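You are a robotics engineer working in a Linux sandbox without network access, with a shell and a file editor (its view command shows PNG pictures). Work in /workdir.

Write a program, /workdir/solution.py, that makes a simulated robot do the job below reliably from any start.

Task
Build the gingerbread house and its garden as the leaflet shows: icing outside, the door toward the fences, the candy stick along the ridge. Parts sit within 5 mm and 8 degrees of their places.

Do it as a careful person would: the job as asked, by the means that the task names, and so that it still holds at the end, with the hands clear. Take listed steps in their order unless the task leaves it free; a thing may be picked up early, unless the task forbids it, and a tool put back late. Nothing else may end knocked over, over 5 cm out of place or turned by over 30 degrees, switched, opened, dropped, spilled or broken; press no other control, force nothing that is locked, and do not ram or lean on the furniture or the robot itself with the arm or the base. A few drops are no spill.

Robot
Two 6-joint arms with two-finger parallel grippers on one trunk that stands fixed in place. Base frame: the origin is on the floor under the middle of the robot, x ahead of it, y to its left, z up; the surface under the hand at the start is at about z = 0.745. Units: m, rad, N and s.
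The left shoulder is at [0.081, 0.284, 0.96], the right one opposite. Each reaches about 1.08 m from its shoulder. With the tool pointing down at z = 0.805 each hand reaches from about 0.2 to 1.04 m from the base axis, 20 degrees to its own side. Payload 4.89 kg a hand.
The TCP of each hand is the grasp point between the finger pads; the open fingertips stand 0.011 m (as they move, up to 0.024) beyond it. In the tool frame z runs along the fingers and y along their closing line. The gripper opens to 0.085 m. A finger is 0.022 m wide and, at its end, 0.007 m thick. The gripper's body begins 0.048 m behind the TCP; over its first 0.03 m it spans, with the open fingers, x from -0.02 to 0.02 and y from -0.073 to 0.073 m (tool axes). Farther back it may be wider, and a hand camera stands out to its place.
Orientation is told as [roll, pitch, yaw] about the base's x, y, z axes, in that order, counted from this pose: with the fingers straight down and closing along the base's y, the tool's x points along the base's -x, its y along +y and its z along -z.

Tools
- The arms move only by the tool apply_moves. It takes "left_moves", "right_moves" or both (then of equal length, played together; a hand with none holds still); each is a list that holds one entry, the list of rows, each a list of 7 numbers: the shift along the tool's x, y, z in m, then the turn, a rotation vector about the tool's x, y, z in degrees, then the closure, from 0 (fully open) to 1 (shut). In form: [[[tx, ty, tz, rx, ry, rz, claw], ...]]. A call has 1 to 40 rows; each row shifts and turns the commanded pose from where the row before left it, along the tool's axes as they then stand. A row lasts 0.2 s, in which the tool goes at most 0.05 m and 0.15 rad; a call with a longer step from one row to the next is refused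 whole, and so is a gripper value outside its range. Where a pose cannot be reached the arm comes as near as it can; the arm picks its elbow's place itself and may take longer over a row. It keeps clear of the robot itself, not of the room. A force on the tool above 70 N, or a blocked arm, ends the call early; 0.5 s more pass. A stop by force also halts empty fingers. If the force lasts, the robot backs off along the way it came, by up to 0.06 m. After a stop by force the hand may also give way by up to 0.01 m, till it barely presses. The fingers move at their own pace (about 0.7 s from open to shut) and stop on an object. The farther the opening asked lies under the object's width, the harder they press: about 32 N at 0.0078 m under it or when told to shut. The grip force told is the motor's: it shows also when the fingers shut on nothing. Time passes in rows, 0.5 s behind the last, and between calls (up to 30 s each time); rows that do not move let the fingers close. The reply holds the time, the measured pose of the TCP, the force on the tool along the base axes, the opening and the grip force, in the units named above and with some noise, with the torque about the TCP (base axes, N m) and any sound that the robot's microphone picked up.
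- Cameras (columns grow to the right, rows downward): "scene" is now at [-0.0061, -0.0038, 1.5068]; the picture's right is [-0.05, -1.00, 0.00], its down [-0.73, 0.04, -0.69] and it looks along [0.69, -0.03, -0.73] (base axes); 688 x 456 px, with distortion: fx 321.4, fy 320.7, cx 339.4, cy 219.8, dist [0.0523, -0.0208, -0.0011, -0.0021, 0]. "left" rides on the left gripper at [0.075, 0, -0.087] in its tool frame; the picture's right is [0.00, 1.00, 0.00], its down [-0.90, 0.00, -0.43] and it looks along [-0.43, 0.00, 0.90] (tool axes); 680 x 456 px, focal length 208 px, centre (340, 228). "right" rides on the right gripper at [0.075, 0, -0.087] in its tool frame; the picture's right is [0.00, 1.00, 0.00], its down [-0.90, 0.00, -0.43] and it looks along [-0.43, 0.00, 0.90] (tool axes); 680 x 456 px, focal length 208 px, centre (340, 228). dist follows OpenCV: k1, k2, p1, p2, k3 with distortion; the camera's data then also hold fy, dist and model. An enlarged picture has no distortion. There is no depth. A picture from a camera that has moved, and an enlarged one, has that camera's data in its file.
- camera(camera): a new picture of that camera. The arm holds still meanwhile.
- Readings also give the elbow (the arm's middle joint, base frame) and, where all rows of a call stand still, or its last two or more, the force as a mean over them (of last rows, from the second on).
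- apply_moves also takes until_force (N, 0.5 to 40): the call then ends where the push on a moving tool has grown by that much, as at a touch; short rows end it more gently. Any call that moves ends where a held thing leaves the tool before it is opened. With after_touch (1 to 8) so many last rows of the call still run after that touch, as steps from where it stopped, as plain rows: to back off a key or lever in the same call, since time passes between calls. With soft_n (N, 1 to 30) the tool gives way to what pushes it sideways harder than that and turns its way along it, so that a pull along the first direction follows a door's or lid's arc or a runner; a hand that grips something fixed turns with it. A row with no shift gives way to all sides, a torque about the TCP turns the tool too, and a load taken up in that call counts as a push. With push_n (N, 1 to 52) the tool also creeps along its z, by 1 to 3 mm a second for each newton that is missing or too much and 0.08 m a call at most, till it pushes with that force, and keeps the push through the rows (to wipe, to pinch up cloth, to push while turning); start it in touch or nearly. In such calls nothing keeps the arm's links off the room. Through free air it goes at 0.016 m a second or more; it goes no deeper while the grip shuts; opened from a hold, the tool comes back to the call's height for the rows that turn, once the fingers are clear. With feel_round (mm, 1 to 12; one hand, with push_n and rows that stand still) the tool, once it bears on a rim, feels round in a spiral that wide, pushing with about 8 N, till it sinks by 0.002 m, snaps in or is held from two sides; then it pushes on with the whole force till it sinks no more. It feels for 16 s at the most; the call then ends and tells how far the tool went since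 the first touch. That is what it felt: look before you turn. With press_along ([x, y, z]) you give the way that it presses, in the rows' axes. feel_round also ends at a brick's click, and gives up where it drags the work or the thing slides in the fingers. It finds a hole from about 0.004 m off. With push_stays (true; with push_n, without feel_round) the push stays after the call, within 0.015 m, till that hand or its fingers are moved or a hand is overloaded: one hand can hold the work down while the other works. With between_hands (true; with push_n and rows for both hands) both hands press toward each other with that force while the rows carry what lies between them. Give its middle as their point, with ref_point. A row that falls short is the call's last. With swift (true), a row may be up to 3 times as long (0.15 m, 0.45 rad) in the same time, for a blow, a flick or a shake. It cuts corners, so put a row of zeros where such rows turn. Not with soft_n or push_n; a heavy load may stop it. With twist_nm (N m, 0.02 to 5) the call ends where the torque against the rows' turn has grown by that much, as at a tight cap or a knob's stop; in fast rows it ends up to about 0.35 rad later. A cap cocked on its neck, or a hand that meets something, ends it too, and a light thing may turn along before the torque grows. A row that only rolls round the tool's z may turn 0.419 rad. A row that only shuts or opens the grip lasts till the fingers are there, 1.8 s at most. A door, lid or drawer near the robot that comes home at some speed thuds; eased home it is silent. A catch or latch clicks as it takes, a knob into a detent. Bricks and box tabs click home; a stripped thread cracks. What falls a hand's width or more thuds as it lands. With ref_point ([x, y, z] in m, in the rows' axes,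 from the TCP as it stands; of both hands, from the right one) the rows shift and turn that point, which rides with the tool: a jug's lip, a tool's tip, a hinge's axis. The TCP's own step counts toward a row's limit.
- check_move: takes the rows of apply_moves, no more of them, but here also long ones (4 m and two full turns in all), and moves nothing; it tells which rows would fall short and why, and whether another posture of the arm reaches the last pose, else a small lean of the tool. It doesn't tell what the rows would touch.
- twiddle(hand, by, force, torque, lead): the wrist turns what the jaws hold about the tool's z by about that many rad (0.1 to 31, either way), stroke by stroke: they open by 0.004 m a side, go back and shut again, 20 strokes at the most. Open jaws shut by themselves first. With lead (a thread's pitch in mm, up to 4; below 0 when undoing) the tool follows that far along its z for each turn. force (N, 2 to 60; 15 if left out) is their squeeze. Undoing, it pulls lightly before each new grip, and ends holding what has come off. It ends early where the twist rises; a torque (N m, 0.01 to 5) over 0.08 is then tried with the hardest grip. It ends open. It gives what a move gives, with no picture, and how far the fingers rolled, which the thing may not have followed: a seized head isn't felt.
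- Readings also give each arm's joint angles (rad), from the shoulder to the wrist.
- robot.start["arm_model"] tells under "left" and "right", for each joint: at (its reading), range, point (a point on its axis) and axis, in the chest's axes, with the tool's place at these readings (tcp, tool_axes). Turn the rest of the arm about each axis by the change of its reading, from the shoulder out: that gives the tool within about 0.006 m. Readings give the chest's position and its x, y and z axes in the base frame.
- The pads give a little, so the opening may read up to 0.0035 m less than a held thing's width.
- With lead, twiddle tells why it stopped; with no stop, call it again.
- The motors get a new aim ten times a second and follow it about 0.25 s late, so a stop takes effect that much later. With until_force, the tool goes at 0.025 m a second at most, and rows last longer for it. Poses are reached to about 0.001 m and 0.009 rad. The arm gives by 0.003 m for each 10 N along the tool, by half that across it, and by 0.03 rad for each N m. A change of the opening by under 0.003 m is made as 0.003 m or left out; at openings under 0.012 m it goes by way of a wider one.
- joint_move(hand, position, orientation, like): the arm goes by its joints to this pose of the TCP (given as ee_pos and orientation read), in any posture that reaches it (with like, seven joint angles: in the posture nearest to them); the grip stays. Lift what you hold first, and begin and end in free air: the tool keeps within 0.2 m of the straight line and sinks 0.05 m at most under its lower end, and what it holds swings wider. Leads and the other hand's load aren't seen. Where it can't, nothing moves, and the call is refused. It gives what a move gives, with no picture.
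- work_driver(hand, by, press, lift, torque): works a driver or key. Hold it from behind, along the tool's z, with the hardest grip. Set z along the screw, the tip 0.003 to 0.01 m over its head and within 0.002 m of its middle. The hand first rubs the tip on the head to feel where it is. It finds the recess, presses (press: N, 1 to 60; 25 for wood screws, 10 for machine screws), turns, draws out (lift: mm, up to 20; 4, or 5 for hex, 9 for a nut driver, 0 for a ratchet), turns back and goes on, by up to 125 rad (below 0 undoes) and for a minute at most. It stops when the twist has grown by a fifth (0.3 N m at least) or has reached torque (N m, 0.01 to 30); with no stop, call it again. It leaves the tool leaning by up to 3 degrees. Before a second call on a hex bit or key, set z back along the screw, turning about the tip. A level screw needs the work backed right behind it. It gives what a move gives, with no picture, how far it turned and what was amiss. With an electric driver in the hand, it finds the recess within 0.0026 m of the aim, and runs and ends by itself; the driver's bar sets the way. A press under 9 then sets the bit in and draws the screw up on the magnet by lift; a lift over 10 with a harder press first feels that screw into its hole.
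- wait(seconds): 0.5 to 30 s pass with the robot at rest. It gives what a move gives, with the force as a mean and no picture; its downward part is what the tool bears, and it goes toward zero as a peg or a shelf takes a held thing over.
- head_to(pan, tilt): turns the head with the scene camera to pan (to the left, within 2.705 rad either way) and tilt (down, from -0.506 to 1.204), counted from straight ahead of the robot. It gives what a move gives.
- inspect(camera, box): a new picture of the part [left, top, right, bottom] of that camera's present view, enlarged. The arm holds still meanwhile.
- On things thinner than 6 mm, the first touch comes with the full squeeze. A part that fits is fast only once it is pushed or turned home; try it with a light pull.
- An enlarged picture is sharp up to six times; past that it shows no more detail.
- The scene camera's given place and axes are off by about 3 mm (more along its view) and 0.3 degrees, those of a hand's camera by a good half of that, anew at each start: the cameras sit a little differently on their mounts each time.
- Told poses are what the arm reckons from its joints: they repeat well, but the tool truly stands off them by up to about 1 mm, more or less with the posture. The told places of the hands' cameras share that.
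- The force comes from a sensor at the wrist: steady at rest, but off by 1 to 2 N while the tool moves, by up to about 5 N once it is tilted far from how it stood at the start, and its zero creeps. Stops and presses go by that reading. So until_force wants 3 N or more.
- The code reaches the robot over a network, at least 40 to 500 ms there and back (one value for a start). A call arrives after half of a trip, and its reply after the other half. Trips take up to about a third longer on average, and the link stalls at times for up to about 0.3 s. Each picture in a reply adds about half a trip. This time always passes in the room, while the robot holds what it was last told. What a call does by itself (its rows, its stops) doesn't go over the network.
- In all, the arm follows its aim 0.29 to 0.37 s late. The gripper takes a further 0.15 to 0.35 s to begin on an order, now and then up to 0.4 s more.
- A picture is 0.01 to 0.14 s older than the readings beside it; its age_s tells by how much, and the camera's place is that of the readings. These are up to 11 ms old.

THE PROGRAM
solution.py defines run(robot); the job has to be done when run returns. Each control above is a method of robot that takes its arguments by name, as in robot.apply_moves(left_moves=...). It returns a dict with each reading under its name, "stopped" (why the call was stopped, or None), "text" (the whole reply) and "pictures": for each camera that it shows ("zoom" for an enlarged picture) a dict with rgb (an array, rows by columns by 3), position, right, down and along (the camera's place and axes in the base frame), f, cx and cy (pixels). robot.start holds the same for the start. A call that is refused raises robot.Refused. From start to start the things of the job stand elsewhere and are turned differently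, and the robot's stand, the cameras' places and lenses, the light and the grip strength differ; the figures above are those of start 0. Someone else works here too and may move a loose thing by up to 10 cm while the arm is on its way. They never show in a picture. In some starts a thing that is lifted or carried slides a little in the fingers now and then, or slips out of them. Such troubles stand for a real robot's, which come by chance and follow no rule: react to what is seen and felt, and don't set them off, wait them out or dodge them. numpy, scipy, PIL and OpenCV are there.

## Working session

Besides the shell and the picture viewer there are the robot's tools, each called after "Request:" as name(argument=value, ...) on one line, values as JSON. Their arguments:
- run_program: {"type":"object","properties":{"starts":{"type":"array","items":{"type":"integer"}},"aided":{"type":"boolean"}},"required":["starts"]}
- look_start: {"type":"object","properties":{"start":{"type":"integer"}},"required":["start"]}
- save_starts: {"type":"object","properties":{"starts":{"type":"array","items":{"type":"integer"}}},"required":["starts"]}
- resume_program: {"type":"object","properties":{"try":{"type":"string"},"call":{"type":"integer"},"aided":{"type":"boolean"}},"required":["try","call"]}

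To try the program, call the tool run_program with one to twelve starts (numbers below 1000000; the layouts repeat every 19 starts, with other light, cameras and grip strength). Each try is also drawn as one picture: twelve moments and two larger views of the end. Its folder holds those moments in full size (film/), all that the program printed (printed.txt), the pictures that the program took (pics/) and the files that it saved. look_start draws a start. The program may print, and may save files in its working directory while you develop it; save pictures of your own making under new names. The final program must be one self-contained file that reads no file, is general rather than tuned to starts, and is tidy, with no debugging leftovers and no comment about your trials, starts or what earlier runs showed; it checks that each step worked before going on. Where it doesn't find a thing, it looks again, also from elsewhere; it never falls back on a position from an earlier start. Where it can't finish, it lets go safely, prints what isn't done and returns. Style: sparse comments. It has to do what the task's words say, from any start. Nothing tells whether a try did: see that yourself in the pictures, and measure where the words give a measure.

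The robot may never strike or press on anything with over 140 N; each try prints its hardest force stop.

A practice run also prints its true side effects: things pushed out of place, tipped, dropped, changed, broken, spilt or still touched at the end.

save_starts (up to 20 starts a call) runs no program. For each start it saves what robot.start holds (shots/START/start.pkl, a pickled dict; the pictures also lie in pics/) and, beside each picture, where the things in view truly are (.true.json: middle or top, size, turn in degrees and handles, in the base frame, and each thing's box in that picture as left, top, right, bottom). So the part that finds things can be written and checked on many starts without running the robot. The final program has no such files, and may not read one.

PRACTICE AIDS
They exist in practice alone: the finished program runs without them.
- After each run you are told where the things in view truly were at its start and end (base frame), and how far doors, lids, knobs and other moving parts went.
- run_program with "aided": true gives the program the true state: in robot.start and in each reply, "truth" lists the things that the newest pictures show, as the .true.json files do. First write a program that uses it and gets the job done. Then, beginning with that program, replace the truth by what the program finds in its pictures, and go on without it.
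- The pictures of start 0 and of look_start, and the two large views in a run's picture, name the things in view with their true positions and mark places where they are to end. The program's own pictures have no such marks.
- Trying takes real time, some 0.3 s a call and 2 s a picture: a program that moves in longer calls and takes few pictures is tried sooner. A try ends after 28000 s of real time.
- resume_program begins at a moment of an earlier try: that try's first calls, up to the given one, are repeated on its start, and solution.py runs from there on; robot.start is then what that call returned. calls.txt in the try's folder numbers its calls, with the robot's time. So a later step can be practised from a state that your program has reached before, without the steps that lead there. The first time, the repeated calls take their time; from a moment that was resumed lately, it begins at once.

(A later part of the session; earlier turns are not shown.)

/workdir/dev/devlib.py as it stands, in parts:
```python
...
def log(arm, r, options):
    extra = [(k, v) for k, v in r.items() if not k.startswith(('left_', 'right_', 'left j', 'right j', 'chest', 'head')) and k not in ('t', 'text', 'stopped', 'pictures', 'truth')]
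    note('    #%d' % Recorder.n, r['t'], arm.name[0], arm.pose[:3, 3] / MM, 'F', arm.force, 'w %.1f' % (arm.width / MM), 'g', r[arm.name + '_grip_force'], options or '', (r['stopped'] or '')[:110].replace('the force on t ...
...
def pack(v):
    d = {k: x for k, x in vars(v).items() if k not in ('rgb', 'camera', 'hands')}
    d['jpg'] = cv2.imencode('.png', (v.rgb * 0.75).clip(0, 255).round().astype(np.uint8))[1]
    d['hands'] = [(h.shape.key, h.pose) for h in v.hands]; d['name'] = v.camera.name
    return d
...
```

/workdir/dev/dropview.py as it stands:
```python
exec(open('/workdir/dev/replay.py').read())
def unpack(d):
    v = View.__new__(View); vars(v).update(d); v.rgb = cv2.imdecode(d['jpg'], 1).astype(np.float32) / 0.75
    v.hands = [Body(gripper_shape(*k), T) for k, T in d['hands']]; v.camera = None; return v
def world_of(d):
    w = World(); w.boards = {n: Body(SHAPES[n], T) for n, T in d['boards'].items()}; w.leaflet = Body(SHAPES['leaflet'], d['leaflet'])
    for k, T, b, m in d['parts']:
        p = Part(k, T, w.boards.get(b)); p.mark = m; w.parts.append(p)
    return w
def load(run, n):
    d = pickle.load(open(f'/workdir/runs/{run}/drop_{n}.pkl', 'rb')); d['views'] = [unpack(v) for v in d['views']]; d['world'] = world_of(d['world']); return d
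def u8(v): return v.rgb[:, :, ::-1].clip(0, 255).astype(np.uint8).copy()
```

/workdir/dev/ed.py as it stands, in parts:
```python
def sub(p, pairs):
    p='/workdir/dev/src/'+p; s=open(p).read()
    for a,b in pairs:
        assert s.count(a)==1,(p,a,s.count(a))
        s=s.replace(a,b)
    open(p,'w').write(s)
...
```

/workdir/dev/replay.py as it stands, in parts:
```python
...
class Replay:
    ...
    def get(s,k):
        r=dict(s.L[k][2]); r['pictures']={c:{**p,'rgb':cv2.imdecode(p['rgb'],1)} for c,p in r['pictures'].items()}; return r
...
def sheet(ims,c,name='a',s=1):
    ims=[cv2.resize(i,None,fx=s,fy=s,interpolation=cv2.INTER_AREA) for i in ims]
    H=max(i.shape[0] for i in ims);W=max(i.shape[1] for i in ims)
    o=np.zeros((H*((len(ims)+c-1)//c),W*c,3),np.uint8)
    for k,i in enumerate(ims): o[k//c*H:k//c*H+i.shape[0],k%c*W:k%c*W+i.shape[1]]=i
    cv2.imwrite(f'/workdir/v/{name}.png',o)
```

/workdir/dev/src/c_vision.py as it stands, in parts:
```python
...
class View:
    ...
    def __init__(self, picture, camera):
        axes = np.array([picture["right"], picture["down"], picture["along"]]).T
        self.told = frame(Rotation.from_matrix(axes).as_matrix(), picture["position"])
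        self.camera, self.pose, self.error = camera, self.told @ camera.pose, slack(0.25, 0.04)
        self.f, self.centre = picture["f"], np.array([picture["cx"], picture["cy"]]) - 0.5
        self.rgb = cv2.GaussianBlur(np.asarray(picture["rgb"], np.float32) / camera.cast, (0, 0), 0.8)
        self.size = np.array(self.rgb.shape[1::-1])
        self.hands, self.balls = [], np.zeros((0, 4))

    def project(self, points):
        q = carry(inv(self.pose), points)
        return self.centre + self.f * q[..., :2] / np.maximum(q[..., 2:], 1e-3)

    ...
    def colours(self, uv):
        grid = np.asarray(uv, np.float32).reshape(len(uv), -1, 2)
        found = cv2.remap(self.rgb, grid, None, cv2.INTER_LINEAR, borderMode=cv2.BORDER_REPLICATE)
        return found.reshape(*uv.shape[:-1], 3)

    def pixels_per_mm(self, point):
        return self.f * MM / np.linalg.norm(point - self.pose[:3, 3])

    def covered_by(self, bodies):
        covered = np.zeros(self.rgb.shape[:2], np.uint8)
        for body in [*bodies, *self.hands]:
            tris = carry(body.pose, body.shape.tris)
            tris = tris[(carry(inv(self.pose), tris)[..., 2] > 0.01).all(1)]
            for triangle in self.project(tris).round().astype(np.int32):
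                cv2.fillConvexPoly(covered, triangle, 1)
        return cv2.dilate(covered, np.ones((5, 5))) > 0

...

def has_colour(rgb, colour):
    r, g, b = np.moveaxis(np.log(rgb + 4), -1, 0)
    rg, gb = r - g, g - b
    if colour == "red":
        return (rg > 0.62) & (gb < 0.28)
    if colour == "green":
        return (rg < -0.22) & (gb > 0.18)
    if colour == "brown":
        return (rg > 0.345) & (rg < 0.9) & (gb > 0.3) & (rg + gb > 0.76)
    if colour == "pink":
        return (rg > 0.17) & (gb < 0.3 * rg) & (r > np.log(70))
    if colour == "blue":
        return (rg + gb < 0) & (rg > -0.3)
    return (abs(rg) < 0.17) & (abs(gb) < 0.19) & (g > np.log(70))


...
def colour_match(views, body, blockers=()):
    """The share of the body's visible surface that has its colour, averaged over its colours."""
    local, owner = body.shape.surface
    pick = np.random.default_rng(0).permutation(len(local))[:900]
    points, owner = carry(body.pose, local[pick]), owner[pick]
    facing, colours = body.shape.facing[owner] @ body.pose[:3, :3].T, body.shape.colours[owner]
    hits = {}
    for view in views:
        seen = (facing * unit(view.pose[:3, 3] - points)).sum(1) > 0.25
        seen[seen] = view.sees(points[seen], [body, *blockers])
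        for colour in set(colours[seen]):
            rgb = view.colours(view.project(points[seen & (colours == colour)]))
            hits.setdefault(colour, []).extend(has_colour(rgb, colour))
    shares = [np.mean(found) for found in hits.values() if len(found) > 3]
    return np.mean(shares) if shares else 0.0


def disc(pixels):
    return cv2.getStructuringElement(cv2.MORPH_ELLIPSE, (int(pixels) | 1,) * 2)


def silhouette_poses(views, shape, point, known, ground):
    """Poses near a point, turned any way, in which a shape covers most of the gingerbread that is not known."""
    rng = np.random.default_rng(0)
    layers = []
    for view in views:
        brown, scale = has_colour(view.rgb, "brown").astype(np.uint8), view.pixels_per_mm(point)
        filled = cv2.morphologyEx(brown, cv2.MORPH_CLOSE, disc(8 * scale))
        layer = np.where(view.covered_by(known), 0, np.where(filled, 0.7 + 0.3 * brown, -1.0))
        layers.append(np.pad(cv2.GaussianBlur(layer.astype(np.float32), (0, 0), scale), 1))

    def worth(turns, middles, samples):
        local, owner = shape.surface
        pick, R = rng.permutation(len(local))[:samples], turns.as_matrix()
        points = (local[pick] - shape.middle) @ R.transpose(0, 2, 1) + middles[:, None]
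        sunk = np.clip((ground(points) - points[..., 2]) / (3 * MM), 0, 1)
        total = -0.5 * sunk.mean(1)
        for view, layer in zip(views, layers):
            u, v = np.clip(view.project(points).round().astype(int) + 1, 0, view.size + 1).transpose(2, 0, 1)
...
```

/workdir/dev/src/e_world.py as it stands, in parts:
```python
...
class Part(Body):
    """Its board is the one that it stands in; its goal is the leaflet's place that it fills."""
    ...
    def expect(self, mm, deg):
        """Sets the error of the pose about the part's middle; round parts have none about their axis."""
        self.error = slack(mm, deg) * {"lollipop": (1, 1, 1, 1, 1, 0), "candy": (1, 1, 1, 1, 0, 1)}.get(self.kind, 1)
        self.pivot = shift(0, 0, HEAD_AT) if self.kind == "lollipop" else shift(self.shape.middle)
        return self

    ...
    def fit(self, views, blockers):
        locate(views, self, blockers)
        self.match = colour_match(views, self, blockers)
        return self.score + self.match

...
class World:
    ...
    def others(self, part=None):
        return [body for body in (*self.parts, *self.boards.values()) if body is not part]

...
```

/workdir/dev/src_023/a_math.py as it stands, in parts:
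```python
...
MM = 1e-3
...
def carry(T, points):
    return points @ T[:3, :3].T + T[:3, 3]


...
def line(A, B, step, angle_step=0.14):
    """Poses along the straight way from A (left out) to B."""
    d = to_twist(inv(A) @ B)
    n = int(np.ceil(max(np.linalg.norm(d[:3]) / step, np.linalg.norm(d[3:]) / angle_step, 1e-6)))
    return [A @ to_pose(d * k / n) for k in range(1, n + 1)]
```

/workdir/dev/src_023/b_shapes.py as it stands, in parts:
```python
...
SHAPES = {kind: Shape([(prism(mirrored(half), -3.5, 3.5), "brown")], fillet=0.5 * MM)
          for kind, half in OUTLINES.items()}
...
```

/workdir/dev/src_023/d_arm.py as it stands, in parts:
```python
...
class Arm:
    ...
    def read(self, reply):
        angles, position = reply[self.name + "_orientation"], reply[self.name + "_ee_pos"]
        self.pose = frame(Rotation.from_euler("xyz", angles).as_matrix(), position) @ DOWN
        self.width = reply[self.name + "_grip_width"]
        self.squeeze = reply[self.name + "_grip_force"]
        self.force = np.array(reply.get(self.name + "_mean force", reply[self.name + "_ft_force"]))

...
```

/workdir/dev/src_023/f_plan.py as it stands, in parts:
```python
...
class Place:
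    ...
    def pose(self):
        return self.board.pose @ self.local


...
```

View /workdir/v/a.png

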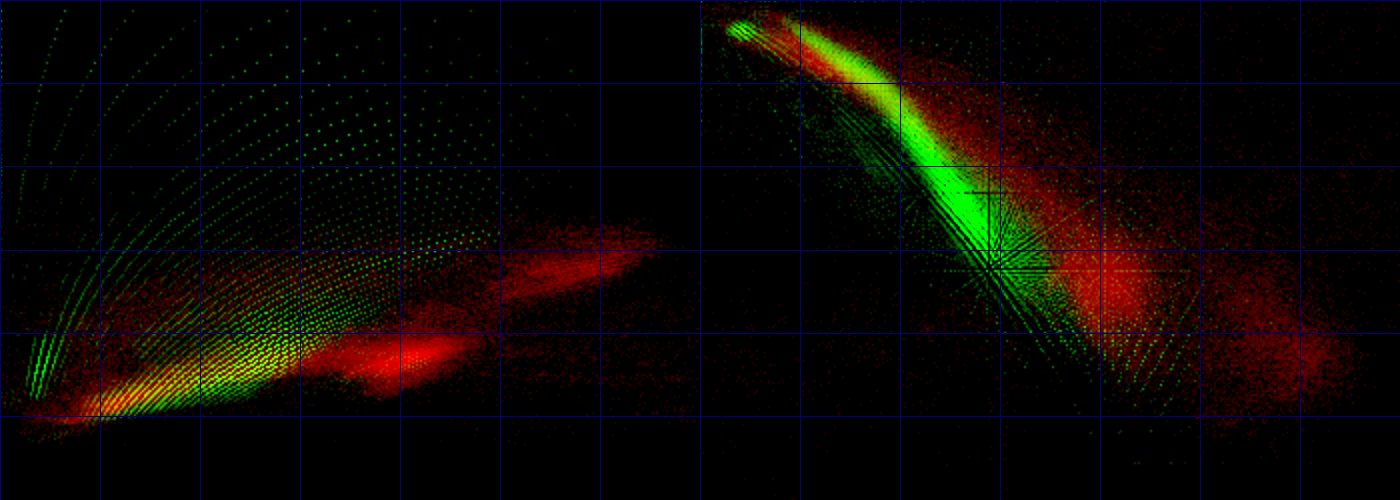

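```bash
cd /workdir; cat > /tmp/e1.py <<'EOF'
exec(open('/workdir/dev/ed.py').read())
sub('c_vision.py',[
("""    if colour == "brown":
        return (rg > 0.345) & (rg < 0.9) & (gb > 0.3) & (rg + gb > 0.76)
""","""    if colour == "brown":
        return brownness(rgb) > 0
"""),
("""def has_colour(rgb, colour):""",'''def disc(pixels):
    return cv2.getStructuringElement(cv2.MORPH_ELLIPSE, (int(pixels) | 1,) * 2)


def brownness(rgb):
    """1 for gingerbread, -0.6 for the table, whose brown is paler but deepens in the shade, -1 for all else."""
    r, g, b = np.moveaxis(np.log(rgb + 4), -1, 0)
    depth = r - g + 0.15 * (np.maximum(r, 4.4) - 5.1)
    return np.where((r - g > 0.2) & (r - g < 0.95) & (g - b > 0.25), np.clip((depth - 0.35) / 0.05, -0.6, 1), -1)


def has_colour(rgb, colour):'''),
("""def disc(pixels):
    return cv2.getStructuringElement(cv2.MORPH_ELLIPSE, (int(pixels) | 1,) * 2)


def silhouette""","def silhouette"),
("""        self.hands, self.balls = [], np.zeros((0, 4))
""","""        self.hands, self.balls, self.closed = [], np.zeros((0, 4)), {}
"""),
("""    def covered_by(self""",'''    def gingerbread(self, point):
        """The picture's brownness, with the icing of things as far off as the point filled in."""
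        size = 2 * int(np.clip(3.5 * self.pixels_per_mm(point), 2, 12)) + 1
        if size not in self.closed:
            self.closed[size] = cv2.morphologyEx(brownness(self.rgb).astype(np.float32), cv2.MORPH_CLOSE, disc(size))
        return self.closed[size]

    def covered_by(self'''),
("""        brown, scale = has_colour(view.rgb, "brown").astype(np.uint8), view.pixels_per_mm(point)
        filled = cv2.morphologyEx(brown, cv2.MORPH_CLOSE, disc(8 * scale))
        layer = np.where(view.covered_by(known), 0, np.where(filled, 0.7 + 0.3 * brown, -1.0))
        layers.append(np.pad(cv2.GaussianBlur(layer.astype(np.float32), (0, 0), scale), 1))
""","""        layer = view.gingerbread(point) * ~view.covered_by(known)
        layers.append(np.pad(cv2.GaussianBlur(layer, (0, 0), view.pixels_per_mm(point)), 1))
"""),
("""            rgb = view.colours(view.project(points[seen & (colours == colour)]))
            hits.setdefault(colour, []).extend(has_colour(rgb, colour))
""","""            uv = view.project(points[seen & (colours == colour)])
            if colour == "brown":
                found = view.gingerbread(body.middle)[tuple(uv.round().astype(int).T[::-1])] > -0.2
            else:
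                found = has_colour(view.colours(uv), colour)
            hits.setdefault(colour, []).extend(found)
"""),
])
EOF
python3 /tmp/e1.py; sed -i 's/v.camera = None; return v/v.camera = None; v.closed = {}; return v/' dev/dropview.py; sed -i "s/('rgb', 'camera', 'hands')/('rgb', 'camera', 'hands', 'closed')/" dev/devlib.py
python3 dev/t23.py near 023_start12 023_start15 2>&1 | grep -v Warn;  python3 dev/t23.py far 023_start12 023_start15 2>&1 | grep -v Warn | cut -c1-90
```

```text
12 0 fence err [-0.99 -0.76  0.64] tilt 2/0 score 0.86 match 0.46 n 331 [1.32 1.31 1.31 1.31 1.3 ] 1.3 1.3 s
12 1 gable err [-0.82 -0.15 -0.22] tilt 11/10 score 0.74 match 0.92 n 479 [1.6  1.2  1.16 1.15 1.13] 1.5 2.1 s
12 2 roof err [-1.61 -0.54  0.52] tilt 1/0 score 0.85 match 0.87 n 665 [1.71 1.7  1.7  1.7  1.7 ] 1.4 2.3 s
12 3 side err [-1.04 -0.12 -0.54] tilt 91/90 score 0.77 match 0.95 n 345 [1.8  1.76 1.75 1.75 1.75] 1.4 1.4 s
12 4 man err [-1.61 -0.18  0.38] tilt 90/90 score 0.80 match 0.89 n 345 [1.68 1.68 1.68 1.68 1.68] 1.4 1.4 s
12 5 tree err [-0.96  0.31 -0.05] tilt 103/103 score 0.69 match 0.82 n 372 [1.53 1.52 1.52 1.51 1.51] 1.4 1.6 s
12 7 gable err [-0.77 -0.7  -0.53] tilt 63/64 score 0.85 match 0.93 n 717 [1.78 1.78 1.78 1.78 1.78] 1.5 2.2 s
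12 8 side err [-0.83 -0.16  0.26] tilt 94/93 score 0.76 match 0.93 n 314 [1.7  1.69 1.69 1.69 1.69] 1.5 1.5 s
12 9 tree err [-1.21 -0.59 -0.5 ] tilt 91/90 score 0.69 match 0.69 n 317 [1.41 1.36 1.32 1.25 1.21] 1.5 1.4 s
15 0 tree err [1.37 0.18 1.03] tilt 90/90 score 0.87 match 0.76 n 290 [1.64 1.63 1.62 1.58 1.39] 1.3 1.4 s
15 1 man err [1.13 0.03 0.94] tilt 90/90 score 0.85 match 0.80 n 338 [1.65 1.65 1.65 1.65 1.65] 1.2 1.3 s
15 2 fence err [0.61 0.35 7.2 ] tilt 171/0 score 0.87 match 0.90 n 135 [1.71 1.66 1.63 1.61 1.56] 1.4 0.9 s
15 3 side err [0.71 0.35 0.03] tilt 105/75 score 0.87 match 0.89 n 401 [1.75 1.75 1.75 1.75 1.75] 1.4 1.5 s
15 4 roof err [ 1.43  0.6  -0.48] tilt 7/7 score 0.65 match 0.90 n 730 [1.54 1.53 1.42 1.34 1.32] 1.3 2.3 s
15 5 side err [1.06 0.56 0.53] tilt 164/16 score 0.91 match 0.95 n 290 [1.86 1.85 1.84 1.83 1.81] 1.4 1.4 s
15 6 gable err [1.53 1.19 0.37] tilt 104/104 score 0.72 match 0.94 n 605 [1.66 1.66 1.66 1.66 1.66] 1.5 1.9 s
15 8 gable err [ 2.5  16.76  4.44] tilt 79/101 score 0.42 match 0.97 n 600 [1.32 1.31 1.3  1.3  1.29] 1.5 2.0 s
12 0 fence err [1.3  3.32 8.75] tilt 66/0 score 0.52 match 0.72 n 143 [1.25 1.25 1.24 1.23
12 1 gable err [-1.7   0.33  1.48] tilt 10/10 score 0.60 match 0.90 n 429 [1.38 1.3  1.18 
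12 2 roof err [-2.45  0.04  1.64] tilt 0/0 score 0.76 match 0.82 n 445 [1.56 1.54 1.48 1.4
12 3 side err [-1.85 -0.15  0.32] tilt 91/90 score 0.82 match 0.95 n 178 [1.77 1.77 1.77 1
12 4 man err [-1.93  0.21  0.9 ] tilt 91/90 score 0.73 match 0.88 n 256 [1.63 1.62 1.62 1.
12 5 tree err [-2.95 -1.24  1.61] tilt 102/103 score 0.64 match 0.84 n 216 [1.5  1.5  1.5 
12 7 gable err [-1.32 -0.57 -0.01] tilt 64/64 score 0.78 match 0.93 n 293 [1.72 1.68 1.52 
12 8 side err [-2.38  0.22  0.46] tilt 94/93 score 0.84 match 0.95 n 162 [1.79 1.77 1.77 1
12 9 tree err [-11.91  -6.29   8.96] tilt 103/90 score 0.34 match 0.82 n 195 [1.15 1.12 1.
15 0 tree err [ 1.06 -0.51  1.44] tilt 90/90 score 0.85 match 0.69 n 140 [1.57 1.56 1.54 1
15 1 man err [ 0.45 -0.16  1.23] tilt 90/90 score 0.84 match 0.79 n 236 [1.64 1.62 1.62 1.
15 2 fence err [-0.18 -0.42 12.64] tilt 106/0 score 0.72 match 1.00 n 32 [1.69 1.54 1.5  1
15 3 side err [0.54 0.12 1.  ] tilt 76/75 score 0.82 match 0.84 n 251 [1.67 1.66 1.66 1.66
15 4 roof err [1.53 1.11 0.27] tilt 6/7 score 0.70 match 0.86 n 522 [1.1  1.08 0.84 0.81 0
15 5 side err [ 1.39  0.29 -0.25] tilt 165/16 score 0.76 match 0.87 n 151 [1.56 1.53 1.48 
15 6 gable err [1.28 0.39 1.  ] tilt 104/104 score 0.72 match 0.92 n 356 [1.68 1.68 1.66 1
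15 8 gable err [10.02  2.66  1.84] tilt 90/101 score 0.34 match 0.96 n 381 [1.3  1.24 1.23
```

```bash
cd /workdir; cat > dev/t26.py <<'EOF'
exec(open('/workdir/dev/replay.py').read())
r=Replay('022_start6')
for k in (47,51,52,53,54,81,82,83,84,111,112,113,117,145,146,152,153,157):
    n,kw,rep=r.L[k]
    if n=='apply_moves': print(k,np.array(rep['left_ee_pos'])*1e3,rep.get('left_mean force',rep['left_ft_force']),rep['left_torque'],[x for x in rep if 'mean' in x])
print(r.L[113][2]['text'])
d=load=None
exec(open('/workdir/dev/dropview.py').read())
d=load('023_start15',3); w=d['world']; views=d['views'][5:]; c=np.array(d['it'][0]['centre'])
best=max((Part('side',T).expect(1.5,3) for T in silhouette_poses(views,SHAPES['side'],c,w.parts,w.ground)),key=lambda p:p.fit(views,w.others()))
y=-3.5 if best.pose[2,1]<0 else 3.5
x,z=np.meshgrid(np.arange(-45,45,.2),np.arange(60,-5,-.2))
im=views[0].colours(views[0].project(carry(best.pose,np.dstack([x,x*0+y,z])*MM)))[...,::-1].clip(0,255).astype(np.uint8).copy()
for k in range(0,56,5): cv2.line(im,(0,300-k*5),(20,300-k*5),(255,0,0))
wh=im[...,0]>130; wh&=(abs(x)<36)&(z>3)&(z<52); print(z[wh].min(),z[wh].max(),z[wh].mean())
sheet([im],1)
EOF
python3 dev/t26.py
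```

```text
47 [740.6 -63.9 859.3] [-0.1, -0.1, 0.2] [0.0, 0.0, -0.01] []
51 [740.7 -63.6 855.3] [0.17, -0.14, 0.03] [0.01, 0.04, 0.01] ['left_mean force', 'right_mean force']
52 [740.2 -63.8 848.9] [-0.02, -0.09, 0.09] [0.01, 0.02, 0.02] ['left_mean force', 'right_mean force']
53 [740.4 -63.7 840.7] [-0.01, -0.03, 0.11] [0.0, -0.01, 0.0] ['left_mean force', 'right_mean force']
54 [740.4 -63.7 840.7] [-0.02, 0.05, 0.17] [-0.01, 0.04, -0.01] ['left_mean force', 'right_mean force']
81 [835.9 -64.8 854.9] [0.17, -0.05, 0.37] [-0.01, 0.02, 0.02] ['left_mean force', 'right_mean force']
82 [834.8 -64.7 848.6] [0.04, -0.13, 0.25] [0.0, 0.03, 0.01] ['left_mean force', 'right_mean force']
83 [834.9 -64.2 840.2] [0.2, 0.55, 3.09] [0.06, 0.02, 0.02] ['left_mean force', 'right_mean force']
84 [835.1 -64.5 838.8] [0.19, -0.13, 1.6] [0.06, 0.04, 0.01] ['left_mean force', 'right_mean force']
111 [789.7 -24.  824.6] [0.1, -0.2, 0.1] [0.04, 0.02, 0.0] []
112 [789.6 -25.3 821.8] [0.04, -0.33, 0.22] [0.0, 0.02, 0.01] ['left_mean force', 'right_mean force']
113 [790.8 -24.3 815.4] [-0.87, -0.12, 2.41] [0.03, -0.04, 0.01] ['left_mean force', 'right_mean force']
117 [790.3 -24.8 810.9] [-1.38, -0.02, 4.9] [0.06, 0.07, 0.02] ['left_mean force', 'right_mean force']
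145 [791.1 -23.4 814.6] [-0.23, -0.49, 0.19] [0.06, -0.01, 0.02] ['left_mean force', 'right_mean force']
146 [791.1 -23.6 813.5] [0.0, -0.5, 0.8] [0.05, 0.01, 0.0] []
152 [790.4 -23.7 817. ] [0.19, -0.2, -0.05] [0.01, 0.07, 0.02] ['left_mean force', 'right_mean force']
153 [790.1 -23.6 812.5] [-0.3, 0.1, 0.8] [-0.01, -0.03, 0.01] []
157 [790.1 -23.8 812.4] [-0.3, 0.2, 1.1] [-0.02, 0.0, 0.02] []
t: 222.9
left_ee_pos: [0.7908, -0.0243, 0.8154]
left_orientation: [-0.002, 0.024, 3.114]
left_ft_force: [-0.9, -0.2, 2.3]
left_mean force: [-0.87, -0.12, 2.41]
left_torque: [0.03, -0.04, 0.01]
left_grip_width: 0.0067
left_grip_force: 4.1
left_joint angles: [0.393, 1.04, 0.0, 0.84, 1.902, 1.581, -2.779]
left_elbow: [0.3959, 0.273, 1.1751]
right_ee_pos: [0.4902, -0.4405, 1.0984]
right_orientation: [0.566, -0.002, -0.455]
right_ft_force: [1.7, 1.8, 1.3]
right_mean force: [1.45, 1.49, 1.23]
right_torque: [-0.34, 0.23, 0.04]
right_grip_width: 0.0235
right_grip_force: 0.0
right_joint angles: [-0.696, -0.271, 0.0, 1.976, 1.557, 1.025, -0.281]
right_elbow: [-0.0231, -0.3418, 1.369]
left joints allow a turn about the tool's z of: [0.175, -5.76]
chest position: [-0.0001, -0.0002, 0.9598]
chest axes: [[1.0, 0.0, 0.0001], [0.0, 1.0, 0.0], [-0.0001, 0.0, 1.0]]
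head pan, tilt: [-0.002, 0.848]
9.599999999999284 32.199999999999605 20.989711494427777
```

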